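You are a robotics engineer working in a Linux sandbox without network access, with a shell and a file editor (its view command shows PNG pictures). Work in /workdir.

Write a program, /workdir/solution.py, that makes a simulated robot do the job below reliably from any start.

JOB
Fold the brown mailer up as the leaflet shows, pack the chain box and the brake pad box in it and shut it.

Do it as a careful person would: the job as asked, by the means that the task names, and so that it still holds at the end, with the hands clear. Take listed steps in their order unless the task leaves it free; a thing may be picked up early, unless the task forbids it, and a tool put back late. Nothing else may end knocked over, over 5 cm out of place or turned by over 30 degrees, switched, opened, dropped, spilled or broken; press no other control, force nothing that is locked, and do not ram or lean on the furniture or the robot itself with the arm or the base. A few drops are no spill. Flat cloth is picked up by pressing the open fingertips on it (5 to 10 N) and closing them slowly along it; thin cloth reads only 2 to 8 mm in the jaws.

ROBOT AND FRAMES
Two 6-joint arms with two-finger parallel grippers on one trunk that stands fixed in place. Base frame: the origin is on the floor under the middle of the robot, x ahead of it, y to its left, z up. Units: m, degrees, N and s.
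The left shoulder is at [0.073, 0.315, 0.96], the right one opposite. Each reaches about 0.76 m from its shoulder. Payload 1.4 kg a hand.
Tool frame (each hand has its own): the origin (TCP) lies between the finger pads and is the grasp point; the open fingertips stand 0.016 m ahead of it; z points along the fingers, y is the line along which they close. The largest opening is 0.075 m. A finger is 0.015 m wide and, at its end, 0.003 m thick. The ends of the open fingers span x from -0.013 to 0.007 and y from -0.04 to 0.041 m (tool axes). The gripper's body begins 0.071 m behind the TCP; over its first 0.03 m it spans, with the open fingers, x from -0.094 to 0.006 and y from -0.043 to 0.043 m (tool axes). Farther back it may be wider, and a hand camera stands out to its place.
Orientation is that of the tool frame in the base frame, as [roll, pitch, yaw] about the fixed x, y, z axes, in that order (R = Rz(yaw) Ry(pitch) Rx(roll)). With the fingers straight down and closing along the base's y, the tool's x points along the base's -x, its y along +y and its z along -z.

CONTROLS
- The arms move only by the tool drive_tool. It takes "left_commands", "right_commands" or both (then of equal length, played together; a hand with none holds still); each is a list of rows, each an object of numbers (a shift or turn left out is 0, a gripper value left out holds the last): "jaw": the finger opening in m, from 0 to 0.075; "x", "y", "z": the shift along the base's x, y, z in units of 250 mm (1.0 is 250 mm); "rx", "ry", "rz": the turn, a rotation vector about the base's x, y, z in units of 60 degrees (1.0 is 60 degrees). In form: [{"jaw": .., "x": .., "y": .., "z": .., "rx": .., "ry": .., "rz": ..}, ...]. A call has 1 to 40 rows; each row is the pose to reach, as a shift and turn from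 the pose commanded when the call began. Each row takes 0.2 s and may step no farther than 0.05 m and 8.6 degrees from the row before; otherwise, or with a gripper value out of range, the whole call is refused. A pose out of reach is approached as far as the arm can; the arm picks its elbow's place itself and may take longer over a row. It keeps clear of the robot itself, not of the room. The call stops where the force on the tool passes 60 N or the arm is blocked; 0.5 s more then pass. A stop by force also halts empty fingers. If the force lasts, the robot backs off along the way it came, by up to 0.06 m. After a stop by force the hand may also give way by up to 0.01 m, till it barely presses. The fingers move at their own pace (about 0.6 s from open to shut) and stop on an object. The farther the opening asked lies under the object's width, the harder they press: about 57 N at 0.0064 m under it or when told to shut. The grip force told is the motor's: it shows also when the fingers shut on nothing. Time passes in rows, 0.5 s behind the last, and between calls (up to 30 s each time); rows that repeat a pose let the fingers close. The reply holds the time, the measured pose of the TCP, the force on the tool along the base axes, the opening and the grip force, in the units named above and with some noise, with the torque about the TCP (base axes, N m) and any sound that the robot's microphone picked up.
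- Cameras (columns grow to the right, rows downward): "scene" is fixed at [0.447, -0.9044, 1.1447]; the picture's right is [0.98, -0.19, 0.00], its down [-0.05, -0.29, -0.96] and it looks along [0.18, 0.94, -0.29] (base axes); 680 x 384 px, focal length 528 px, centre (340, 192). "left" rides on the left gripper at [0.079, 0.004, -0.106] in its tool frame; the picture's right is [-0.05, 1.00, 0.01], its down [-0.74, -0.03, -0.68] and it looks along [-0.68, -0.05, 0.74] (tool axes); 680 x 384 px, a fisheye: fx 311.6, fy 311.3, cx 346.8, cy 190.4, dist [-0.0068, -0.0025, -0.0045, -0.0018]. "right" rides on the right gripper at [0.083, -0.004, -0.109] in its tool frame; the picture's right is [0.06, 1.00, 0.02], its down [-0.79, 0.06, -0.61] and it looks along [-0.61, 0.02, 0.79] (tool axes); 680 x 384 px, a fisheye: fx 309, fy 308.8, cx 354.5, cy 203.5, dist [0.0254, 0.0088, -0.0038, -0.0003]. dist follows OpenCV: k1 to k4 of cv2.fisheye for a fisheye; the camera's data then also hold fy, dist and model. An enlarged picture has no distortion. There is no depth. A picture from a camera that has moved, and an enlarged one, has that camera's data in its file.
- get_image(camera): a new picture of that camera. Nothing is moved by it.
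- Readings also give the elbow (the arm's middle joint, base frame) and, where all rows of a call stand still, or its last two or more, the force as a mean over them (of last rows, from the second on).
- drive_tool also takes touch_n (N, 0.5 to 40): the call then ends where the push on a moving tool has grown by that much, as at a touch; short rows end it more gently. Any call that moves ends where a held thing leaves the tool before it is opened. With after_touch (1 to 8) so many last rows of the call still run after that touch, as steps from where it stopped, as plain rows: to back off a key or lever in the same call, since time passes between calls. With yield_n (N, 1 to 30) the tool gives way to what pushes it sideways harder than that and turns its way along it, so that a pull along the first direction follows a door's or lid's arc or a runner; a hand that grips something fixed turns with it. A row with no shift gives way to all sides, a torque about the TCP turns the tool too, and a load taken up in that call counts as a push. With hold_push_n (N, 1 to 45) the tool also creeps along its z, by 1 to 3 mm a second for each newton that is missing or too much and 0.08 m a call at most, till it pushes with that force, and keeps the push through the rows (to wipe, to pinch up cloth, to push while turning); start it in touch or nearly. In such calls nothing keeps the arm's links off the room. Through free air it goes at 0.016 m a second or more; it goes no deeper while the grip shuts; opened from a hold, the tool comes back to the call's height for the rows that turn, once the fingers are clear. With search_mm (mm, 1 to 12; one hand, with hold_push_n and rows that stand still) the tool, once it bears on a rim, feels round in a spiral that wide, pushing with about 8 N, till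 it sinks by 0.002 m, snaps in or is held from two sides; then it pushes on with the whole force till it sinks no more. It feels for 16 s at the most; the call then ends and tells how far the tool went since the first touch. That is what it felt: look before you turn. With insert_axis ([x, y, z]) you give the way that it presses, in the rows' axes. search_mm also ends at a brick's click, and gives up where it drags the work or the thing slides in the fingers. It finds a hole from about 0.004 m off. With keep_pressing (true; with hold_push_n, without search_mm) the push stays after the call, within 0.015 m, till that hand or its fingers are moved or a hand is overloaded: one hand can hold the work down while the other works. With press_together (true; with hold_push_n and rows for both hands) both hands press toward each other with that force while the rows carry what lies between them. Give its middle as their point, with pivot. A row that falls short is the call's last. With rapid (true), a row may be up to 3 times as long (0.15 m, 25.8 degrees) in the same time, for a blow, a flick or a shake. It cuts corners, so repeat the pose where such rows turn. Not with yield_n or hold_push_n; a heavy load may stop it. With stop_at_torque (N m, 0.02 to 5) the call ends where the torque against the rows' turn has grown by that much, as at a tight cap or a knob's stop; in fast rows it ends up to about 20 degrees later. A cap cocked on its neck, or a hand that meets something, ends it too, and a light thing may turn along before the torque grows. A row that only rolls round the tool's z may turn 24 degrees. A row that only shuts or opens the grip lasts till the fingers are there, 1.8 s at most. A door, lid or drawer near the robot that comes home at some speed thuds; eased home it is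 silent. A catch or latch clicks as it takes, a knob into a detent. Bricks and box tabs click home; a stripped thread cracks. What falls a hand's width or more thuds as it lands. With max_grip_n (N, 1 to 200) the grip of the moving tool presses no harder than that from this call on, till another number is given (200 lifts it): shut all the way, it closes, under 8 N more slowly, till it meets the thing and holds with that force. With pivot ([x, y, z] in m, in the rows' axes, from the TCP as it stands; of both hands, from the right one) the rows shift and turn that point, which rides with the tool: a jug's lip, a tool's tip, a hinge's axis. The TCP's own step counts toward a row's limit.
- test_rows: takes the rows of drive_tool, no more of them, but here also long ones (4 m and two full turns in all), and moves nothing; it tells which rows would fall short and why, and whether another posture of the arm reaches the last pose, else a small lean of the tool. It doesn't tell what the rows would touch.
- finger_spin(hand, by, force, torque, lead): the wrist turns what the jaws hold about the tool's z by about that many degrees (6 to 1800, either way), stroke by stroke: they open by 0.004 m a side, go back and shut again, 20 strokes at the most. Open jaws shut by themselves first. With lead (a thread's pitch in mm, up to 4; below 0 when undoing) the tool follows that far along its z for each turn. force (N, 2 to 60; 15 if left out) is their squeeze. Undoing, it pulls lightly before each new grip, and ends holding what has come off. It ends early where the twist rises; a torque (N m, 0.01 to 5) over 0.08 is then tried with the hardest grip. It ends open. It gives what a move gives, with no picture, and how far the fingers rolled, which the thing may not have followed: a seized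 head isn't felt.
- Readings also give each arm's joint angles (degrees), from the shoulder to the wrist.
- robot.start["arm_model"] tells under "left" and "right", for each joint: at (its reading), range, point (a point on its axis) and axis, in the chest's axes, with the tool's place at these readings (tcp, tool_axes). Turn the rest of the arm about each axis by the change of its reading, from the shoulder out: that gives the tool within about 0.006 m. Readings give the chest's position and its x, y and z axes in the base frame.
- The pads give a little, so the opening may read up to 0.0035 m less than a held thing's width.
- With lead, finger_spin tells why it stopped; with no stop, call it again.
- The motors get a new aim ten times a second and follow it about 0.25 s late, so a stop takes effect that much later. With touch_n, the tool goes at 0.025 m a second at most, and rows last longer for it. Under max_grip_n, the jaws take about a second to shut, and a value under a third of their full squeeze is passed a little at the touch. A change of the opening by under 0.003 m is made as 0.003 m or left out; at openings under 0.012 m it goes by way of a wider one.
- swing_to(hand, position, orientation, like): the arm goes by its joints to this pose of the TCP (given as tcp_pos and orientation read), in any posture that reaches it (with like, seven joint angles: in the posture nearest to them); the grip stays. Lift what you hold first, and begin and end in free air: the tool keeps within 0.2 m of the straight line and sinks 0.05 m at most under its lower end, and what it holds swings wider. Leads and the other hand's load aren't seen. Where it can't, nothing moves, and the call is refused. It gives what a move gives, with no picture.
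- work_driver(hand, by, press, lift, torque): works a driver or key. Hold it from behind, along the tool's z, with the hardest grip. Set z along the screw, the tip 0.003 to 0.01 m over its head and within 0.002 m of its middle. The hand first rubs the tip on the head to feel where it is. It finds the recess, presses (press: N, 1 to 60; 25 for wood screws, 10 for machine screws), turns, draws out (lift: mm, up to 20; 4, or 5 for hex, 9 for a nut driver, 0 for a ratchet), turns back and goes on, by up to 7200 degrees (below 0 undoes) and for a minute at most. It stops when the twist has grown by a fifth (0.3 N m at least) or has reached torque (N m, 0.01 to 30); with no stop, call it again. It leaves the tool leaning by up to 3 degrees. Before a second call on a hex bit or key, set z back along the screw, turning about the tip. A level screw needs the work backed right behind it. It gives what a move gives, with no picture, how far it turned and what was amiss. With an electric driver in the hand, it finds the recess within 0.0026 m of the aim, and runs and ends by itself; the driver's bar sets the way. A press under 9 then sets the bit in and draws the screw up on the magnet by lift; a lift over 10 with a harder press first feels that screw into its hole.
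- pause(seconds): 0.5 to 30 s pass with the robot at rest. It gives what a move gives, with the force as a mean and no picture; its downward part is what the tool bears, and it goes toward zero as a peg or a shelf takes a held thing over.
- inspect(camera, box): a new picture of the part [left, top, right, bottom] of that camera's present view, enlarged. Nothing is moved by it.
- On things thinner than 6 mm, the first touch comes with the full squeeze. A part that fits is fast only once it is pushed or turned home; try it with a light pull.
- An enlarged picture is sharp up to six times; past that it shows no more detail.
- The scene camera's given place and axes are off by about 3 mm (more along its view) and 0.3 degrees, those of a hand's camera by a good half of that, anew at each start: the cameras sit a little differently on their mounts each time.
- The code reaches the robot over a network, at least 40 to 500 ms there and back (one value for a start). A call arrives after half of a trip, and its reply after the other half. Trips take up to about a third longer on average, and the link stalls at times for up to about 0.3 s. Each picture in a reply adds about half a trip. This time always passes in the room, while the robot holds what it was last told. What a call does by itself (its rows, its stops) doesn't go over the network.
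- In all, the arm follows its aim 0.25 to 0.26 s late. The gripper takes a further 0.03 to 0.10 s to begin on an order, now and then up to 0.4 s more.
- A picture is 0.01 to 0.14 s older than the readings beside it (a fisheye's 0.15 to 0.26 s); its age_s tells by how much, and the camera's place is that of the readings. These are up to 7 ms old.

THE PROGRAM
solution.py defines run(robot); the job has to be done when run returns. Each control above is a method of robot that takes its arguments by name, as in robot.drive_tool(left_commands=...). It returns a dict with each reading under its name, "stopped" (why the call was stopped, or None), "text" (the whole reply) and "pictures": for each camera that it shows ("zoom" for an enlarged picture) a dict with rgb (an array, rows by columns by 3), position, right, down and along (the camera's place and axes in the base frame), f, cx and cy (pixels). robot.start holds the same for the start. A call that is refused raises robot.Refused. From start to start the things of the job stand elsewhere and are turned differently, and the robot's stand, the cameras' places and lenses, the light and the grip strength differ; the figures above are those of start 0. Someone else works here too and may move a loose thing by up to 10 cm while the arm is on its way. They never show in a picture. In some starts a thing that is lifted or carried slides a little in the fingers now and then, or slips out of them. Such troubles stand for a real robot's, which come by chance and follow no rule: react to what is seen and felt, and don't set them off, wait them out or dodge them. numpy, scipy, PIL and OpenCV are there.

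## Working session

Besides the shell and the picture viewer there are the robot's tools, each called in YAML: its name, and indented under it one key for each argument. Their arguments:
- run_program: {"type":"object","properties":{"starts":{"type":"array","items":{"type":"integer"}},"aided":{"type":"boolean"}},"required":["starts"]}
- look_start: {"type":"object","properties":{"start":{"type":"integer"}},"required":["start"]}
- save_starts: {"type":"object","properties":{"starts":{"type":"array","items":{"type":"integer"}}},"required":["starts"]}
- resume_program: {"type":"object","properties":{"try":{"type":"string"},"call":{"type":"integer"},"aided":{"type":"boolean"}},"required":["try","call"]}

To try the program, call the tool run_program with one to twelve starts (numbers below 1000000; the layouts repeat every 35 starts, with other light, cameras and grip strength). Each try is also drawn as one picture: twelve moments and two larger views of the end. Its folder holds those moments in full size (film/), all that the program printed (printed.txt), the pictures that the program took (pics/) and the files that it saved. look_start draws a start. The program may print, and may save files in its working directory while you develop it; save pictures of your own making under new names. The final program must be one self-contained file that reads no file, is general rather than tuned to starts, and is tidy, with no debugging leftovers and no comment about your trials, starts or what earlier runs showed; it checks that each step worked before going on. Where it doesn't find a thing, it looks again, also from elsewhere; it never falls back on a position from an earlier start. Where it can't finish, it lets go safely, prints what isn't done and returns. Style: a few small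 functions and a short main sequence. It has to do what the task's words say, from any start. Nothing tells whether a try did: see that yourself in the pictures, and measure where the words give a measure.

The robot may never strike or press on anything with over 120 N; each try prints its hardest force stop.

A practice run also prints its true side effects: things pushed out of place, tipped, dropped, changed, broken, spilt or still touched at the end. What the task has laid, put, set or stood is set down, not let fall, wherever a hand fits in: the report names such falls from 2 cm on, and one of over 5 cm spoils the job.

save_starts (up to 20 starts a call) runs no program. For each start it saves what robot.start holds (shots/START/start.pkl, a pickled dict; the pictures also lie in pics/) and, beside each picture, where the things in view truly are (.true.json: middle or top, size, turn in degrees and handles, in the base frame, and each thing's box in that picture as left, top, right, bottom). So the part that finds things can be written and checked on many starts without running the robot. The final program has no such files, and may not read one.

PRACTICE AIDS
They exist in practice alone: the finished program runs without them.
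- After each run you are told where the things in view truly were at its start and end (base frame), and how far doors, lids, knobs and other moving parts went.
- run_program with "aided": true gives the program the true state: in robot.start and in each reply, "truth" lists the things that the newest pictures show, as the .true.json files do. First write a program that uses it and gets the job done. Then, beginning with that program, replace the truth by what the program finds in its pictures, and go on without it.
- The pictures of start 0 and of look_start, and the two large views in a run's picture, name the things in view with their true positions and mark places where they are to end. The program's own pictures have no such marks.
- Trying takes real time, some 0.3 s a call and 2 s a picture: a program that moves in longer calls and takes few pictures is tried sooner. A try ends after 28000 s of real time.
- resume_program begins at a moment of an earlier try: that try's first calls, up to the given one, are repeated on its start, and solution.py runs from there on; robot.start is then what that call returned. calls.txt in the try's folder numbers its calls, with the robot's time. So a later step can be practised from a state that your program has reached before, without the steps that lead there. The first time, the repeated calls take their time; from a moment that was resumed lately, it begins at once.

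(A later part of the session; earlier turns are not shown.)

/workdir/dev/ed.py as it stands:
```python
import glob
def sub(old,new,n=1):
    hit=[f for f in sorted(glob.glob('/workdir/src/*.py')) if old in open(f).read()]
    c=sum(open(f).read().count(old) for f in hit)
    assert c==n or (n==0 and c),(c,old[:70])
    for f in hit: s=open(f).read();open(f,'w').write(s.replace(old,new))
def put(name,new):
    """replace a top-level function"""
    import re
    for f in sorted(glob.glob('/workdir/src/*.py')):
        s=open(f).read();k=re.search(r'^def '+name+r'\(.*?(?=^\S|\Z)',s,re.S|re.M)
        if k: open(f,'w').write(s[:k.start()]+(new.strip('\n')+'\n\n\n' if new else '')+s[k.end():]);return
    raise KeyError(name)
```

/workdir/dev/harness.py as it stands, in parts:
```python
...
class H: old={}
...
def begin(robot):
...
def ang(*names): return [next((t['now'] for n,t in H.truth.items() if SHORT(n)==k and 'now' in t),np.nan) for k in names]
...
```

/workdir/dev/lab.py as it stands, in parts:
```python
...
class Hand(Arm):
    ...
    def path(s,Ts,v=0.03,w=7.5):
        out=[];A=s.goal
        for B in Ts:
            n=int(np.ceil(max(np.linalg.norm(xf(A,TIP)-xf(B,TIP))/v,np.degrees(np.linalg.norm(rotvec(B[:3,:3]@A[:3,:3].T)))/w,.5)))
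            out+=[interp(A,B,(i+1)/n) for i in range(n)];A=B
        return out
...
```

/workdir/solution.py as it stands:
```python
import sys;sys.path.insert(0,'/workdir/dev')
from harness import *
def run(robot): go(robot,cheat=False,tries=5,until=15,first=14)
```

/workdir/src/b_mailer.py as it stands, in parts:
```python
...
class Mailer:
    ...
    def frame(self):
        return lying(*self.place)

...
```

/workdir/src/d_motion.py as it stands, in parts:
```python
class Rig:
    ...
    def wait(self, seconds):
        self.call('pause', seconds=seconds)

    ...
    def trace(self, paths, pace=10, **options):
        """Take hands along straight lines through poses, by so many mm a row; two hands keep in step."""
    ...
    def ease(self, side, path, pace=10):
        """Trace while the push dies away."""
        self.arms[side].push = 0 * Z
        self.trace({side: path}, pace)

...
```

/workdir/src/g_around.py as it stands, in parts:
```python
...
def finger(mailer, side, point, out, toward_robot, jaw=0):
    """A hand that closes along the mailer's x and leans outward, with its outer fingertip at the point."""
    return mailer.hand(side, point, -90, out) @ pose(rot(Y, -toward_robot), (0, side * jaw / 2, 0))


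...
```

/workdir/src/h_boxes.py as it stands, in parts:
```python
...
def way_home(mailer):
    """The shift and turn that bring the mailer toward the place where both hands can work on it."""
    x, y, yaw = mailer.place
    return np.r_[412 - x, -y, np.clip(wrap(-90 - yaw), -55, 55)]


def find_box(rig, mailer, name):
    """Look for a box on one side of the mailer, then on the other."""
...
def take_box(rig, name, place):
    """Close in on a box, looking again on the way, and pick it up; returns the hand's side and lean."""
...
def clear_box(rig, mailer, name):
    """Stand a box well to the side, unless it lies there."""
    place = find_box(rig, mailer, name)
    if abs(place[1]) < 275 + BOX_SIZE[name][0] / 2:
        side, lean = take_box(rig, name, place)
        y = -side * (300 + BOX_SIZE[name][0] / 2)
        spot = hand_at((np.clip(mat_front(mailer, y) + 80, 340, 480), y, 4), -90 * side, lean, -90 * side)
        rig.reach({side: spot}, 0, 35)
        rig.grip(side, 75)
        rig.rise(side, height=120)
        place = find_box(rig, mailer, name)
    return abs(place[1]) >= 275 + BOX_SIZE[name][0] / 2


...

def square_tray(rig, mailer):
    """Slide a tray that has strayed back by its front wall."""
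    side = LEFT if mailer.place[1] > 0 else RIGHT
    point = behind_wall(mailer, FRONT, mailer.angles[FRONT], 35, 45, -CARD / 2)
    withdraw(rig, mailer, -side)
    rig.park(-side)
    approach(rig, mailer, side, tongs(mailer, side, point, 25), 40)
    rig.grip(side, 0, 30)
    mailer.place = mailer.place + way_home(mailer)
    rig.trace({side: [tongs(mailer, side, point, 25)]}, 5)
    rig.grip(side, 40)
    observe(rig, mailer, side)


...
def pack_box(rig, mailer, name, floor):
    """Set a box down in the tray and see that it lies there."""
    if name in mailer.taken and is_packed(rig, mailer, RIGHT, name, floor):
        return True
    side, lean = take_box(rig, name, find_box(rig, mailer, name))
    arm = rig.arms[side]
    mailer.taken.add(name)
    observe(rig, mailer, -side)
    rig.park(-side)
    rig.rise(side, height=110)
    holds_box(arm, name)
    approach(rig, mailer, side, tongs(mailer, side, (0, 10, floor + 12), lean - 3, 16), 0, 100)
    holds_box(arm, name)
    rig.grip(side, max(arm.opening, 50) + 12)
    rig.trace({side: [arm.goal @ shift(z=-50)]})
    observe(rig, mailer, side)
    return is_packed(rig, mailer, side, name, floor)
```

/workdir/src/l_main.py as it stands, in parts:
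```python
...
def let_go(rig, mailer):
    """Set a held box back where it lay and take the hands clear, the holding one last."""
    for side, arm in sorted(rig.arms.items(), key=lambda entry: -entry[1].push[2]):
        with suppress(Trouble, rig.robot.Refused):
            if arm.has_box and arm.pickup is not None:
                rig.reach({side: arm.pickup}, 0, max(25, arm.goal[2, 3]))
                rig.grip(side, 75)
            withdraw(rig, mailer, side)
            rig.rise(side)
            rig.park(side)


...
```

```bash
cd /workdir/dev; python - <<'E'
from ed import *
sub('''def square_tray(rig, mailer):
    """Slide a tray that has strayed back by its front wall."""''','''def square_tray(rig, mailer, aside=0):
    """Slide the tray by its front wall back to its place, or so far to the left of that."""''')
sub('''    mailer.place = mailer.place + way_home(mailer)
    rig.trace({side: [tongs''','''    mailer.place = mailer.place + way_home(mailer) + aside * Y
    rig.trace({side: [tongs''')
sub('''    side, lean = take_box(rig, name, find_box(rig, mailer, name))
    arm = rig.arms[side]
''','''    place = find_box(rig, mailer, name)
    if abs(place[1]) < 230:
        square_tray(rig, mailer, -np.copysign(60, place[1]))
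    side, lean = take_box(rig, name, place)
    arm = rig.arms[side]
''')
sub('''    """Set a held box back where it lay and take the hands clear, the holding one last."""
''','''    """Set a held box back where it lay and take the hands clear, the holding one last."""
    rig.wait(1)
''')
E
cd ..; sed -i 's/until=15/until=16/' solution.py; grep -n 'S1[34]' runs/096_start65/log.txt;  awk '{n=substr($1,2)+0} n>=478 && n<=500' runs/096_start62/trace.txt | grep -v '| $' | cut -d' ' -f1,3- | cut -c1-150; grep -E 'lift_strip/' runs/096_start63/trace.txt | grep -v -E 'hold_down' | grep -v '| $' | cut -d' ' -f1,3- | cut -c1-130 | tail -36
```

```text
36:S13 @472 pressing the left wall top
38:S14 @481 pressing the right wall top
#478 L[-131 -10 63] e[0 0 1] p[1 0 1] w32 | low=64 lfe=87 lbe=87
#479 L[-118 -10 65] e[0 1 3] p[1 0 1] w43 | low=76
#480 L[-101 -10 66] e[0 0 1] p[1 0 0] w43 | low=88 lfe=89 lbe=89
#481 L[-91 -8 66] e[-3 2 -1] p[1 0 0] w32 R[98 -25 44] e[4 -5 -4] p[0 0 -15] w9 | M[423 2 -86] lwt=9 low=90
#482 L[-90 -9 69] e[0 1 0] p[1 0 0] w26 | lwt=7
#483 L[-87 -8 69] e[0 2 3] p[2 0 0] w26 R[101 -25 44] e[7 -5 -4] p[0 0 -15] w9 | M[425 -3 -87] lwt=13 liw=7
#484 L[-84 -6 66] e[1 4 4] p[2 -1 0] w25 R[106 -25 44] e[12 -5 -4] p[0 0 -15] w9 | M[427 -9 -88] liw=5
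#485 L[-79 -6 63] e[5 4 5] p[2 -2 -1] w26 | lwt=76
#486 L[-79 -8 60] e[5 3 10] p[1 -3 -2] w25 | lwt=101
#487 L[-88 -9 67] e[-1 1 1] w26 | lwt=58 liw=2 low=77
#488 L[-83 -10 65] e[3 0 3] w26 | lwt=74 low=80
#489 L[-81 -10 61] e[3 0 3] p[0 0 -1] w26 | lwt=96 liw=5 low=82
#490 L[-82 -9 60] e[1 1 10] p[-1 0 -1] w25 | lwt=94 liw=9
#491 L[-84 -8 54] e[0 3 13] p[-1 -1 -4] w25 R[106 -24 44] e[12 -4 -4] p[0 0 -15] w9 | M[430 -10 -89] liw=12
#493 L[-79 -2 57] e[4 8 16] w25 | M[432 -11 -91]
#494 L[-185 -16 129] e[0 -1 -1] w26 | M[430 -10 -89] liw=2 lwt=53
#496 R[96 -21 49] e[1 -1 1] w9 | M[423 2 -87]
#498 R[185 -16 130] e[0 -1 0] w30 | low=50 lfe=85 lbe=85
#343 R[191 -1 48] e[-4 -1 0] p[-6 0 -1] w40 | riw=15 rwt=15 row=4
#344 R[183 -1 62] e[-5 -1 2] p[-6 0 -2] w40 | rwt=32 row=1
#345 R[177 -2 72] e[-3 -1 1] p[-5 0 -3] w40 | rwt=40
#346 R[170 -2 75] e[0 -2 -2] p[-5 0 -4] w40 | rwt=49
#347 R[226 0 37] e[0 0 1] w40 | riw=0 rwt=21
#410 L[-193 -1 32] e[5 -1 -1] p[9 0 -3] w41 | liw=13 lwt=13
#411 L[-185 -2 50] e[10 -2 2] p[6 0 -1] w40 | low=12
#412 L[-179 -4 62] e[9 -3 2] p[6 0 -2] w40 | low=17
#413 L[-175 -4 71] e[5 -4 0] p[5 0 -3] w40 | liw=10 lwt=11 low=22
#414 L[-169 -5 73] e[2 -5 -4] p[5 0 -4] w40 | low=25
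#415 L[-225 -1 35] e[1 0 -1] w40 | liw=1 lwt=0 low=7
#422 L[-209 0 4] e[0 0 1] w40 | low=3
#425 L[-193 -1 31] e[4 -1 -2] p[9 0 -3] w41 | liw=3 lwt=3 low=12
#426 L[-190 -1 49] e[5 -1 1] p[6 0 -1] w40 | liw=8 lwt=9
#427 L[-180 -3 63] e[8 -3 2] p[6 0 -2] w40 | low=21
#428 L[-176 -5 71] e[5 -5 0] p[5 0 -3] w40 | low=24
#430 L[-159 -6 74] e[-1 -6 -7] p[4 0 -4] w40 | low=30
#431 L[-151 -6 73] e[-4 -6 -10] p[3 0 -5] w40 | liw=6 low=34
#432 L[-225 -1 35] e[0 -1 -1] w40 | liw=1 lwt=1 low=13
#439 L[-208 -1 4] e[0 -1 1] w40 | liw=-1 lwt=-1 low=3
#442 L[-193 -1 32] e[5 -1 -2] p[9 0 -3] w41 | liw=-5 lwt=-5 low=19
#443 L[-191 -1 48] e[4 -1 0] p[6 0 -1] w40 | liw=1 lwt=2
#444 L[-178 -4 63] e[10 -4 3] p[6 0 -2] w40 | liw=4 lwt=5 low=26
#445 L[-175 -5 71] e[6 -5 0] p[5 0 -3] w40 | low=28
#446 L[-168 -6 74] e[2 -6 -4] p[5 0 -4] w40 | low=30
#447 L[-159 -6 74] e[-1 -6 -7] p[4 0 -4] w40 | M[420 6 -87] low=32
#448 L[-150 -7 74] e[-3 -6 -9] p[3 0 -5] w40 | low=35
#449 L[-226 -1 35] e[0 -1 0] w40 | liw=1 lwt=1 low=14
#460 L[-208 0 4] e[0 0 1] w40 | liw=-1 lwt=-1 low=3
#463 L[-191 0 33] e[7 0 -1] p[9 0 -3] w41 | liw=-6 lwt=-6 low=20
#464 L[-180 -2 52] e[14 -1 4] p[6 0 -1] w40 | liw=3 lwt=4 low=24
#465 L[-176 -4 64] e[12 -3 4] p[6 0 -2] w40 | low=27
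#467 L[-168 -6 74] e[3 -6 -4] p[5 0 -4] w40 | lwt=6 low=30
#468 L[-159 -6 75] e[0 -6 -6] p[4 0 -4] w40 | liw=5 low=33
#469 L[-150 -6 74] e[-3 -6 -9] p[3 0 -5] w40 | low=36
#470 L[-225 0 35] e[1 0 0] w40 | liw=1 lwt=1 low=15
```

resume_program:
  try: "096_start67"
  call: 505
  aided: true

```text
start 67: the program ran to its end; ended at 1178 s after 67 calls; force stops 0; side effects: none; picture: runs/098_start67/film.png
truly, at the start (base frame, m): brown mailer middle [0.482, 0.153, 0.747], turned -96.0 degrees; chain box middle [0.465, 0.468, 0.755], turned 177.0 degrees; brown mailer inside top [0.486, 0.153, 0.748], turned -96.0 degrees; brake pad box middle [0.523, -0.188, 0.753], turned -57.0 degrees; brown mailer left front ear middle [0.411, 0.275, 0.747], turned to -0.0 degrees (shut 90.0, open 0.0); brown mailer left inner wall middle [0.503, 0.346, 0.747], turned to 0.0 degrees (shut 90.0, open 0.0); brown mailer left wall top middle [0.499, 0.312, 0.747], turned to 0.0 degrees (shut 90.0, open 0.0); brown mailer right inner wall middle [0.461, -0.04, 0.747], turned to 0.0 degrees (shut 90.0, open 0.0); brown mailer left outer wall middle [0.495, 0.277, 0.747], turned to -0.0 degrees (shut 90.0, open 0.0)
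truly, at the end (base frame, m): brown mailer middle [0.423, 0.002, 0.747], turned -85.0 degrees; chain box middle [0.437, 0.002, 0.758], turned 94.0 degrees; brown mailer inside top [0.427, 0.002, 0.748], turned -85.0 degrees; brake pad box middle [0.432, 0.004, 0.775], turned 94.0 degrees; brown mailer left lid wing middle [0.47, 0.111, 0.862], turned to 1.2 degrees (shut 90.0, open 0.0); brown mailer left wall top middle [0.415, 0.092, 0.809], turned to 93.7 degrees (shut 90.0, open 0.0); brown mailer right lid wing middle [0.488, -0.098, 0.862], turned to 0.2 degrees (shut 90.0, open 0.0); brown mailer right wall top middle [0.43, -0.088, 0.809], turned to 93.4 degrees (shut 90.0, open 0.0); brown mailer left front ear middle [0.385, 0.089, 0.777], turned to 89.5 degrees (shut 90.0, open 0.0); brown mailer right front ear middle [0.4, -0.091, 0.777], turned to 89.5 degrees (shut 90.0, open 0.0); brown mailer left outer wall middle [0.415, 0.095, 0.778], turned to 89.6 degrees (shut 90.0, open 0.0); brown mailer left inner wall middle [0.416, 0.088, 0.778], turned to 85.6 degrees (shut 90.0, open 0.0); brown mailer right outer wall middle [0.43, -0.092, 0.778], turned to 89.6 degrees (shut 90.0, open 0.0); brown mailer left back ear middle [0.446, 0.094, 0.777], turned to 89.5 degrees (shut 90.0, open 0.0); brown mailer right inner wall middle [0.43, -0.084, 0.778], turned to 86.0 degrees (shut 90.0, open 0.0); brown mailer right back ear middle [0.461, -0.086, 0.777], turned to 89.5 degrees (shut 90.0, open 0.0)
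truly, parts that move: brown mailer left front ear turns from 90 (shut) to 0 (open) degrees: -0 at the start, -0 to 89.5 on the way, 89.5 at the end; brown mailer left inner wall turns from 90 (shut) to 0 (open) degrees: 0 at the start, 0 to 85.6 on the way, 85.6 at the end; brown mailer left wall top turns from 90 (shut) to 0 (open) degrees: 0 at the start, 0 to 93.8 on the way, 93.7 at the end; brown mailer right inner wall turns from 90 (shut) to 0 (open) degrees: 0 at the start, 0 to 86 on the way, 86 at the end; brown mailer left outer wall turns from 90 (shut) to 0 (open) degrees: -0 at the start, -0 to 89.6 on the way, 89.6 at the end; brown mailer right lid wing turns from 90 (shut) to 0 (open) degrees: 0.2 at the start, 0.2 to 0.2 on the way, 0.2 at the end; brown mailer right wall top turns from 90 (shut) to 0 (open) degrees: 93.4 at the start, 93.4 to 93.4 on the way, 93.4 at the end; brown mailer tuck flap turns from 90 (shut) to 0 (open) degrees: 0.3 at the start, 0.3 to 0.3 on the way, 0.3 at the end
resume mismatch 0.0
reached S16 @572
```

```bash
cd /workdir; dev/tr | grep -v '| $' | cut -c1-150; cat $(ls -d runs/* | tail -1)/log.txt | cut -c1-100
```

```text
#529 L[-1 9 15] e[-1 -1 0] w52 | M[420 0 -87] tilt=2
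#530 L[0 11 16] e[0 1 1] w63 | M[415 0 -85] l=-2 tilt=0
S14 @505 packing the chain box
  #525 see[ 1.  -0.3  0.6] rw=4/0 
  #535 see[ 1.3  1.3 -0.6] rw=4/0 
S15 @540 packing the brake pad box
  #557 see[ 0.4  0.7 -0.8] rw=4/0 
  #567 see[ 1.8 -0.9 -0. ] rw=4/0 
```

```bash
cd /workdir; for s in 60 61 62 63 64 65 66 67 68 69 70 72; do echo "== $s"; awk '/^S12/{f=1} /^S13/{f=0} f' runs/096_start$s/log.txt | grep 'low=' | sed -E 's/see\[[^]]*\]//; s/ (lfe|lbe|rw|fw|bw)=[-0-9/]+//g' | tr '\n' ';'; echo; done; for s in 60 61 63 64; do grep -E 'roll_in/(trace|labour)' runs/096_start$s/trace.txt | grep ' L\[' | cut -d' ' -f1,3- | awk 'NR==4||NR==13||NR==14||NR==15||NR==16||NR==17||NR==18' | cut -c1-140; echo; done
```

```text
== 60
  #402  lw=-3/1 low=4/-0 lwt=16/21 liw=2/0 ;
== 61
  #418  lw=-3/1 low=4/-0 lwt=10/21 liw=12/4 ;
== 62
  #434  low=10/5 lwt=-4/0 liw=-7/0 ;  #449  low=12/8 lwt=-3/1 liw=-5/1 ;  #466  low=19/14 lwt=-4/1 liw=-0/1 ;  #502  low=50/50 lwt=31/53 liw=29/2 ;  #505  low=50/50 lwt=31/53 liw=29/2 ;  #512  low=50/50 lwt=31/53 liw=29/2 ;
== 63
  #420  low=12/7 lwt=-6/0 liw=-1/1 ;  #437  low=20/13 lwt=-8/1 liw=-2/1 ;  #454  low=22/14 lwt=-7/1 liw=-5/1 ;  #458  low=22/14 lwt=-7/1 liw=-5/1 ;  #475  low=19/15 lwt=-4/1 liw=-0/1 ;
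== 64
  #423  lw=-3/1 low=5/1 lwt=14/22 liw=2/0 ;
== 65
  #408  low=11/5 lwt=-4/3 liw=-2/1 ;  #425  low=19/12 lwt=-1/5 liw=-4/1 ;
== 66
  #443  low=5/-0 lwt=13/20 liw=2/0 ;
== 67
  #425  low=10/4 lwt=-1/5 liw=-1/1 ;  #442  low=14/12 lwt=3/7 liw=4/1 ;
== 68
  #433  low=3/-0 lwt=15/22 liw=5/1 ;
== 69
  #424  lw=-3/1 low=2/1 lwt=17/20 liw=6/4 ;
== 70
  #429  lw=-3/1 low=4/-0 lwt=0/9 liw=4/0 ;  #446  lw=-3/1 low=3/0 lwt=19/29 liw=8/1 ;
== 72
  #495  lw=-3/1 low=6/4 lwt=4/8 liw=-0/1 ;
#408 L[-171 -10 6] e[-1 0 0] w0 | liw=5 lwt=34 low=7
#417 L[-89 -11 67] e[-1 -1 -1] p[1 0 0] w32 | lwt=33 low=90 lfe=90
#418 L[-89 -11 70] e[1 -1 1] p[1 0 0] w26 | lwt=29
#419 L[-87 -11 68] e[0 -1 2] p[1 0 0] w26 | M[432 0 -89] lwt=46 liw=6
#420 L[-84 -10 64] e[1 0 2] p[1 1 0] w26 | lwt=71
#421 L[-82 -9 60] e[2 1 3] p[1 1 -1] w26 | lwt=93
#422 L[-79 -7 54] e[4 3 4] p[1 0 -1] w26 | lwt=100 liw=23

#424 L[-171 -10 6] e[-1 0 0] w0 | liw=8 lwt=33 low=5
#433 L[-89 -10 68] e[-1 0 0] p[1 0 0] w32 | low=90 lfe=90
#434 L[-89 -10 70] e[1 0 1] p[1 0 0] w26 | 
#435 L[-86 -10 68] e[1 0 2] p[1 0 0] w26 | lwt=49 liw=10
#436 L[-84 -11 63] e[1 -1 1] p[1 0 -1] w26 | lwt=74
#437 L[-81 -9 60] e[3 1 3] p[1 0 -1] w26 | lwt=91
#438 L[-80 -8 52] e[4 2 3] p[1 0 -2] w26 | lwt=100 liw=25

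#481 L[-170 -11 6] e[0 -1 0] w0 | liw=3 lwt=4 low=26
#490 L[-91 -7 68] e[-2 3 0] p[0 0 1] w32 R[92 -26 44] e[2 -5 -4] p[0 0 -15] w9 | lwt=23 liw=9
#491 L[-91 -7 70] e[-1 3 1] p[1 -1 1] w25 | lwt=21
#492 L[-88 -9 67] e[-1 1 1] p[1 -2 1] w25 | M[419 4 -86] lwt=44
#493 L[-82 -11 65] e[3 -1 2] p[1 -2 0] w26 | lwt=70
#494 L[-80 -12 59] e[4 -2 2] p[1 -2 0] w26 | lwt=92 liw=8
#495 L[-80 -12 52] e[4 -2 2] p[0 -2 0] w26 | lwt=100 liw=27

#429 L[-171 -11 6] e[-1 -1 0] w0 | liw=5 lwt=36 low=5
#438 L[-89 -10 68] e[-1 0 0] p[1 0 0] w32 | lwt=35 low=90
#439 L[-89 -10 70] e[1 0 1] p[2 0 0] w26 | lwt=32
#440 L[-87 -11 68] e[0 -1 2] p[2 0 0] w26 | lwt=48 liw=6
#441 L[-83 -10 65] e[3 0 3] p[2 0 0] w26 | lwt=72
#442 L[-81 -9 59] e[3 1 2] p[2 0 -1] w26 | lwt=94
#443 L[-80 -8 52] e[4 2 3] p[1 0 -2] w26 | lwt=100 liw=25
```

```bash
cd /workdir; awk '{n=substr($1,2)+0} n>=403 && n<=411' runs/096_start63/trace.txt | cut -c1-150; cat > solution.py <<'E'
import sys;sys.path.insert(0,'/workdir/dev')
from harness import *
def run(robot):
    rig,mailer=begin(robot);H.cheat=False;side=LEFT
    def at(angle, radius):
        return finger(mailer, side, (156.3, 0, -0.5) + radius * rot(Y, -angle) @ X, np.clip(angle - 14, 10, 44), 14, 40)
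    rig.trace({side: [at(13, 67), at(26, 68)]}, 2);print(ang('low','lwt','liw'))
    for angle,f in zip(range(36, 67, 10),(9,7.5,6,6)):
        rig.arms[side].push = -f * mailer.frame[:3, :3] @ (rot(Y, 28 - angle) @ X * (side, 1, 1))
        rig.trace({side: [at(angle, 70)]}, 3);print(ang('low','lwt','liw'))
    rig.ease(side, [at(45, 70), at(20, 95)]);print(ang('low','lwt','liw'))
E
```

```text
#403 observe/look_at/glide L[-147 22 203] e[0 0 0] w75 | 
#404 look/look/wait | 
#405 look_at/look/look | 
#406 lift_strip/approach/glide L[-184 -16 128] e[1 -1 -2] w40 R[92 -29 43] e[2 -5 -5] p[0 0 -15] w9 | 
#407 lift_strip/approach/trace L[-209 0 4] e[0 0 1] w40 | 
#408 lock_side/lift_strip/trace L[-207 -1 3] e[-3 -1 1] w40 | 
#409 lift_strip/push_against/press L[-198 -1 5] e[6 -1 2] p[9 0 -3] w41 R[87 -28 45] e[-3 -4 -3] p[-4 0 -15] w9 | 
#410 lock_side/lift_strip/trace L[-193 -1 32] e[5 -1 -1] p[9 0 -3] w41 | liw=13 lwt=13
#411 lock_side/lift_strip/trace L[-185 -2 50] e[10 -2 2] p[6 0 -1] w40 | low=12
```

resume_program:
  try: "096_start63"
  call: 409
  aided: true

```text
start 63: the program ran to its end; ended at 860 s after 6 calls; force stops 0; side effects: wm box right side is still touched; wm box right inner is still touched; picture: runs/099_start63/film.png
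truly, at the start (base frame, m): brown mailer middle [0.364, -0.074, 0.732], turned -96.0 degrees; chain box middle [0.369, 0.244, 0.74], turned 86.0 degrees; brown mailer inside top [0.368, -0.074, 0.733], turned -96.0 degrees; brake pad box middle [0.318, -0.436, 0.738], turned -3.0 degrees; brown mailer left front ear middle [0.291, 0.047, 0.732], turned to -0.0 degrees (shut 90.0, open 0.0); brown mailer front wall middle [0.279, -0.066, 0.732], turned to 0.0 degrees (shut 90.0, open 0.0); brown mailer left outer wall middle [0.376, 0.05, 0.732], turned to -0.0 degrees (shut 90.0, open 0.0); brown mailer right inner wall middle [0.345, -0.267, 0.732], turned to 0.0 degrees (shut 90.0, open 0.0); brown mailer right wall top middle [0.348, -0.233, 0.732], turned to 0.0 degrees (shut 90.0, open 0.0); brown mailer left wall top middle [0.379, 0.085, 0.732], turned to 0.0 degrees (shut 90.0, open 0.0); brown mailer right outer wall middle [0.352, -0.199, 0.732], turned to -0.0 degrees (shut 90.0, open 0.0); brown mailer left inner wall middle [0.383, 0.119, 0.732], turned to 0.0 degrees (shut 90.0, open 0.0); brown mailer right front ear middle [0.269, -0.179, 0.732], turned to -0.0 degrees (shut 90.0, open 0.0); brown mailer right back ear middle [0.437, -0.195, 0.732], turned to 0.0 degrees (shut 90.0, open 0.0); brown mailer left back ear middle [0.459, 0.031, 0.732], turned to 0.0 degrees (shut 90.0, open 0.0); brown mailer back wall middle [0.449, -0.082, 0.732], turned to -0.0 degrees (shut 90.0, open 0.0)
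truly, at the end (base frame, m): brown mailer middle [0.425, 0.002, 0.732], turned -88.0 degrees; chain box middle [0.346, 0.362, 0.74], turned 89.0 degrees; brown mailer inside top [0.429, 0.003, 0.733], turned -88.0 degrees; brake pad box middle [0.318, -0.436, 0.738], turned -3.0 degrees; brown mailer right front ear middle [0.397, -0.089, 0.763], turned to 89.7 degrees (shut 90.0, open 0.0); brown mailer right wall top middle [0.429, -0.087, 0.795], turned to 80.7 degrees (shut 90.0, open 0.0); brown mailer right inner wall middle [0.429, -0.084, 0.765], turned to 99.6 degrees (shut 90.0, open 0.0); brown mailer right outer wall middle [0.429, -0.091, 0.763], turned to 90.2 degrees (shut 90.0, open 0.0); brown mailer left inner wall middle [0.417, 0.195, 0.748], turned to 5.4 degrees (shut 90.0, open 0.0); brown mailer right back ear middle [0.46, -0.086, 0.763], turned to 89.7 degrees (shut 90.0, open 0.0); brown mailer left wall top middle [0.419, 0.162, 0.739], turned to 4.9 degrees (shut 90.0, open 0.0); brown mailer front wall middle [0.37, 0.0, 0.763], turned to 87.9 degrees (shut 90.0, open 0.0); brown mailer right lid wing middle [0.487, -0.1, 0.847], turned to 0.0 degrees (shut 90.0, open 0.0); brown mailer left outer wall middle [0.42, 0.127, 0.735], turned to 5.9 degrees (shut 90.0, open 0.0); brown mailer back wall middle [0.48, 0.005, 0.763], turned to 88.2 degrees (shut 90.0, open 0.0); brown mailer lid middle [0.482, 0.005, 0.847], turned to 0.2 degrees (shut 90.0, open 0.0)
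truly, parts that move: brown mailer left front ear turns from 90 (shut) to 0 (open) degrees: -0 at the start, -17.9 to 143.2 on the way, 84.9 at the end; brown mailer front wall turns from 90 (shut) to 0 (open) degrees: 0 at the start, 0 to 142.8 on the way, 87.9 at the end; brown mailer left outer wall turns from 90 (shut) to 0 (open) degrees: -0 at the start, -1.4 to 22.1 on the way, 5.9 at the end; brown mailer right inner wall turns from 90 (shut) to 0 (open) degrees: 0 at the start, 0 to 110 on the way, 99.6 at the end; brown mailer right wall top turns from 90 (shut) to 0 (open) degrees: 0 at the start, -0.2 to 90.2 on the way, 80.7 at the end; brown mailer left wall top turns from 90 (shut) to 0 (open) degrees: 0 at the start, -0.1 to 17.4 on the way, 4.9 at the end; brown mailer right outer wall turns from 90 (shut) to 0 (open) degrees: -0 at the start, -0 to 91 on the way, 90.2 at the end; brown mailer left inner wall turns from 90 (shut) to 0 (open) degrees: 0 at the start, 0 to 17.4 on the way, 5.4 at the end
resume mismatch 0.0
[-0.0, 12.9, 12.9]
[12.9, 17.4, 17.4]
[17.8, 14.4, 14.2]
[19.5, 13.0, 12.9]
[22.1, 13.0, 12.6]
[5.9, 4.9, 5.4]
```

```bash
cd /workdir; dev/tr | grep -v '| $' | cut -c1-150
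```

```text
#410 L[-193 -1 32] e[5 -1 -1] p[9 0 -3] w41 | liw=13 lwt=13
#411 L[-173 -2 55] e[22 -2 7] p[9 0 -1] w40 | liw=17 lwt=17 low=13
#412 L[-174 -4 66] e[14 -4 5] p[7 0 -2] w40 | liw=14 lwt=14 low=18
#413 L[-175 -5 71] e[6 -5 0] p[5 0 -3] w40 | low=20
#414 L[-169 -5 73] e[1 -5 -4] p[5 0 -4] w40 | liw=13 low=22
#415 L[-225 0 36] e[1 0 0] w40 | liw=5 lwt=5 low=6
```

```bash
cd /workdir; sed -i 's/angle - 14, 10, 44/angle - 24, 10, 44/; s/(9,7.5,6,6)/(6,6,6,6)/' solution.py
```

```text
(no output)
```

resume_program:
  try: "096_start63"
  call: 409
  aided: true

```text
start 63: the program ran to its end; ended at 860 s after 6 calls; force stops 0; side effects: wm box right side is still touched; wm box right inner is still touched; picture: runs/100_start63/film.png
truly, at the start (base frame, m): brown mailer middle [0.364, -0.074, 0.732], turned -96.0 degrees; chain box middle [0.369, 0.244, 0.74], turned 86.0 degrees; brown mailer inside top [0.368, -0.074, 0.733], turned -96.0 degrees; brake pad box middle [0.318, -0.436, 0.738], turned -3.0 degrees; brown mailer left front ear middle [0.291, 0.047, 0.732], turned to -0.0 degrees (shut 90.0, open 0.0); brown mailer front wall middle [0.279, -0.066, 0.732], turned to 0.0 degrees (shut 90.0, open 0.0); brown mailer left outer wall middle [0.376, 0.05, 0.732], turned to -0.0 degrees (shut 90.0, open 0.0); brown mailer right inner wall middle [0.345, -0.267, 0.732], turned to 0.0 degrees (shut 90.0, open 0.0); brown mailer right wall top middle [0.348, -0.233, 0.732], turned to 0.0 degrees (shut 90.0, open 0.0); brown mailer left wall top middle [0.379, 0.085, 0.732], turned to 0.0 degrees (shut 90.0, open 0.0); brown mailer right outer wall middle [0.352, -0.199, 0.732], turned to -0.0 degrees (shut 90.0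, open 0.0); brown mailer left inner wall middle [0.383, 0.119, 0.732], turned to 0.0 degrees (shut 90.0, open 0.0); brown mailer right front ear middle [0.269, -0.179, 0.732], turned to -0.0 degrees (shut 90.0, open 0.0); brown mailer right back ear middle [0.437, -0.195, 0.732], turned to 0.0 degrees (shut 90.0, open 0.0); brown mailer left back ear middle [0.459, 0.031, 0.732], turned to 0.0 degrees (shut 90.0, open 0.0); brown mailer back wall middle [0.449, -0.082, 0.732], turned to -0.0 degrees (shut 90.0, open 0.0)
truly, at the end (base frame, m): brown mailer middle [0.425, 0.002, 0.732], turned -88.0 degrees; chain box middle [0.346, 0.362, 0.74], turned 89.0 degrees; brake pad box middle [0.318, -0.436, 0.738], turned -3.0 degrees; brown mailer right front ear middle [0.397, -0.089, 0.763], turned to 89.8 degrees (shut 90.0, open 0.0); brown mailer right wall top middle [0.429, -0.087, 0.795], turned to 80.7 degrees (shut 90.0, open 0.0); brown mailer right inner wall middle [0.429, -0.084, 0.765], turned to 99.6 degrees (shut 90.0, open 0.0); brown mailer right outer wall middle [0.429, -0.091, 0.763], turned to 90.3 degrees (shut 90.0, open 0.0); brown mailer left inner wall middle [0.417, 0.195, 0.746], turned to 1.3 degrees (shut 90.0, open 0.0); brown mailer right back ear middle [0.46, -0.086, 0.763], turned to 89.8 degrees (shut 90.0, open 0.0); brown mailer left wall top middle [0.419, 0.162, 0.739], turned to 4.1 degrees (shut 90.0, open 0.0); brown mailer front wall middle [0.37, 0.0, 0.763], turned to 87.9 degrees (shut 90.0, open 0.0); brown mailer right lid wing middle [0.487, -0.101, 0.847], turned to 0.0 degrees (shut 90.0, open 0.0); brown mailer left outer wall middle [0.42, 0.127, 0.735], turned to 6.1 degrees (shut 90.0, open 0.0); brown mailer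 back wall middle [0.48, 0.004, 0.763], turned to 88.2 degrees (shut 90.0, open 0.0); brown mailer lid middle [0.482, 0.005, 0.847], turned to 0.2 degrees (shut 90.0, open 0.0); brown mailer left front ear middle [0.39, 0.093, 0.763], turned to 84.9 degrees (shut 90.0, open 0.0)
truly, parts that move: brown mailer left front ear turns from 90 (shut) to 0 (open) degrees: -0 at the start, -0 to 84.9 on the way, 84.9 at the end; brown mailer front wall turns from 90 (shut) to 0 (open) degrees: 0 at the start, 0 to 87.9 on the way, 87.9 at the end; brown mailer left outer wall turns from 90 (shut) to 0 (open) degrees: -0 at the start, -0 to 23.1 on the way, 6.1 at the end; brown mailer right inner wall turns from 90 (shut) to 0 (open) degrees: 0 at the start, 0 to 99.7 on the way, 99.6 at the end; brown mailer right wall top turns from 90 (shut) to 0 (open) degrees: 0 at the start, 0 to 80.7 on the way, 80.7 at the end; brown mailer left wall top turns from 90 (shut) to 0 (open) degrees: 0 at the start, 0 to 16.5 on the way, 4.1 at the end; brown mailer right outer wall turns from 90 (shut) to 0 (open) degrees: -0 at the start, -0 to 90.4 on the way, 90.3 at the end; brown mailer left inner wall turns from 90 (shut) to 0 (open) degrees: 0 at the start, 0 to 14 on the way, 1.3 at the end
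resume mismatch 0.0
[-0.0, 12.8, 12.9]
[4.5, 14.4, 14.0]
[14.9, 16.5, 13.2]
[20.3, 15.8, 12.0]
[23.1, 14.5, 10.5]
[6.1, 4.1, 1.3]
```

```bash
cd /workdir; dev/tr | grep -v '| $' | cut -c1-150
```

```text
#410 L[-193 -1 32] e[5 -1 -1] p[9 0 -3] w41 | liw=13 lwt=13
#411 L[-190 -1 44] e[4 -1 0] p[6 0 -1] w40 | lwt=14 low=4
#412 L[-177 -2 59] e[10 -2 1] p[6 0 -2] w40 | lwt=16 low=15
#413 L[-171 -4 69] e[7 -3 1] p[5 0 -3] w40 | low=20
#414 L[-168 -5 73] e[2 -5 -4] p[5 0 -4] w40 | liw=10 lwt=14 low=23
#415 L[-225 -1 35] e[1 -1 0] w40 | liw=1 lwt=4 low=6
```

```bash
cd /workdir; sed -i 's/np.clip(angle - 24, 10, 44)/np.interp(angle,(36,46,66),(10,18,44))/; s/(6,6,6,6)/(8.5,7,6,6)/' solution.py
```

```text
(no output)
```

resume_program:
  try: "096_start63"
  call: 409
  aided: true

```text
start 63: the program ran to its end; ended at 860 s after 6 calls; force stops 0; side effects: wm box right side is still touched; wm box right inner is still touched; picture: runs/101_start63/film.png
truly, at the start (base frame, m): brown mailer middle [0.364, -0.074, 0.732], turned -96.0 degrees; chain box middle [0.369, 0.244, 0.74], turned 86.0 degrees; brown mailer inside top [0.368, -0.074, 0.733], turned -96.0 degrees; brake pad box middle [0.318, -0.436, 0.738], turned -3.0 degrees; brown mailer left front ear middle [0.291, 0.047, 0.732], turned to -0.0 degrees (shut 90.0, open 0.0); brown mailer front wall middle [0.279, -0.066, 0.732], turned to 0.0 degrees (shut 90.0, open 0.0); brown mailer left outer wall middle [0.376, 0.05, 0.732], turned to -0.0 degrees (shut 90.0, open 0.0); brown mailer right inner wall middle [0.345, -0.267, 0.732], turned to 0.0 degrees (shut 90.0, open 0.0); brown mailer right wall top middle [0.348, -0.233, 0.732], turned to 0.0 degrees (shut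 90.0, open 0.0); brown mailer left wall top middle [0.379, 0.085, 0.732], turned to 0.0 degrees (shut 90.0, open 0.0); brown mailer right outer wall middle [0.352, -0.199, 0.732], turned to -0.0 degrees (shut 90.0, open 0.0); brown mailer left inner wall middle [0.383, 0.119, 0.732], turned to 0.0 degrees (shut 90.0, open 0.0); brown mailer right front ear middle [0.269, -0.179, 0.732], turned to -0.0 degrees (shut 90.0, open 0.0); brown mailer right back ear middle [0.437, -0.195, 0.732], turned to 0.0 degrees (shut 90.0, open 0.0); brown mailer left back ear middle [0.459, 0.031, 0.732], turned to 0.0 degrees (shut 90.0, open 0.0); brown mailer back wall middle [0.449, -0.082, 0.732], turned to -0.0 degrees (shut 90.0, open 0.0)
truly, at the end (base frame, m): brown mailer middle [0.425, 0.002, 0.732], turned -88.0 degrees; chain box middle [0.346, 0.362, 0.74], turned 89.0 degrees; brake pad box middle [0.318, -0.436, 0.738], turned -3.0 degrees; brown mailer right front ear middle [0.397, -0.089, 0.763], turned to 89.7 degrees (shut 90.0, open 0.0); brown mailer right wall top middle [0.429, -0.087, 0.795], turned to 80.7 degrees (shut 90.0, open 0.0); brown mailer right inner wall middle [0.429, -0.084, 0.765], turned to 99.6 degrees (shut 90.0, open 0.0); brown mailer right outer wall middle [0.429, -0.091, 0.763], turned to 90.2 degrees (shut 90.0, open 0.0); brown mailer left inner wall middle [0.417, 0.195, 0.747], turned to 9.7 degrees (shut 90.0, open 0.0); brown mailer right back ear middle [0.46, -0.086, 0.763], turned to 89.7 degrees (shut 90.0, open 0.0); brown mailer left wall top middle [0.419, 0.162, 0.737], turned to 3.1 degrees (shut 90.0, open 0.0); brown mailer front wall middle [0.37, 0.0, 0.763], turned to 87.9 degrees (shut 90.0, open 0.0); brown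 mailer right lid wing middle [0.487, -0.1, 0.847], turned to 0.0 degrees (shut 90.0, open 0.0); brown mailer left outer wall middle [0.42, 0.127, 0.734], turned to 4.7 degrees (shut 90.0, open 0.0); brown mailer back wall middle [0.48, 0.005, 0.763], turned to 88.2 degrees (shut 90.0, open 0.0); brown mailer lid middle [0.482, 0.005, 0.847], turned to 0.2 degrees (shut 90.0, open 0.0); brown mailer left front ear middle [0.39, 0.093, 0.763], turned to 84.9 degrees (shut 90.0, open 0.0)
truly, parts that move: brown mailer left front ear turns from 90 (shut) to 0 (open) degrees: -0 at the start, -0 to 84.9 on the way, 84.9 at the end; brown mailer front wall turns from 90 (shut) to 0 (open) degrees: 0 at the start, 0 to 87.9 on the way, 87.9 at the end; brown mailer left outer wall turns from 90 (shut) to 0 (open) degrees: -0 at the start, -0 to 19.4 on the way, 4.7 at the end; brown mailer right inner wall turns from 90 (shut) to 0 (open) degrees: 0 at the start, 0 to 99.7 on the way, 99.6 at the end; brown mailer right wall top turns from 90 (shut) to 0 (open) degrees: 0 at the start, 0 to 80.7 on the way, 80.7 at the end; brown mailer left wall top turns from 90 (shut) to 0 (open) degrees: 0 at the start, 0 to 16.4 on the way, 3.1 at the end; brown mailer right outer wall turns from 90 (shut) to 0 (open) degrees: -0 at the start, -0 to 90.4 on the way, 90.2 at the end; brown mailer left inner wall turns from 90 (shut) to 0 (open) degrees: 0 at the start, 0 to 27.8 on the way, 9.7 at the end
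resume mismatch 0.0
[-0.0, 12.6, 12.8]
[4.2, 16.4, 27.8]
[15.2, 14.1, 23.5]
[18.0, 12.7, 21.3]
[19.4, 12.0, 20.6]
[4.7, 3.1, 9.7]
```

```bash
cd /workdir; dev/tr | grep -v '| $' | cut -c1-150
```

```text
#410 L[-193 -1 31] e[5 -1 -1] p[9 0 -3] w41 | liw=13 lwt=13
#411 L[-178 -1 46] e[15 0 2] p[8 0 -1] w40 | liw=28 lwt=16 low=4
#412 L[-170 -1 59] e[16 -1 3] p[7 0 -2] w40 | liw=24 lwt=14 low=15
#413 L[-170 -3 69] e[9 -3 1] p[5 0 -3] w40 | liw=21 low=18
#414 L[-169 -5 73] e[1 -5 -4] p[5 0 -4] w40 | lwt=12
#415 L[-224 -1 35] e[2 -1 -1] w40 | liw=10 lwt=3 low=5
```

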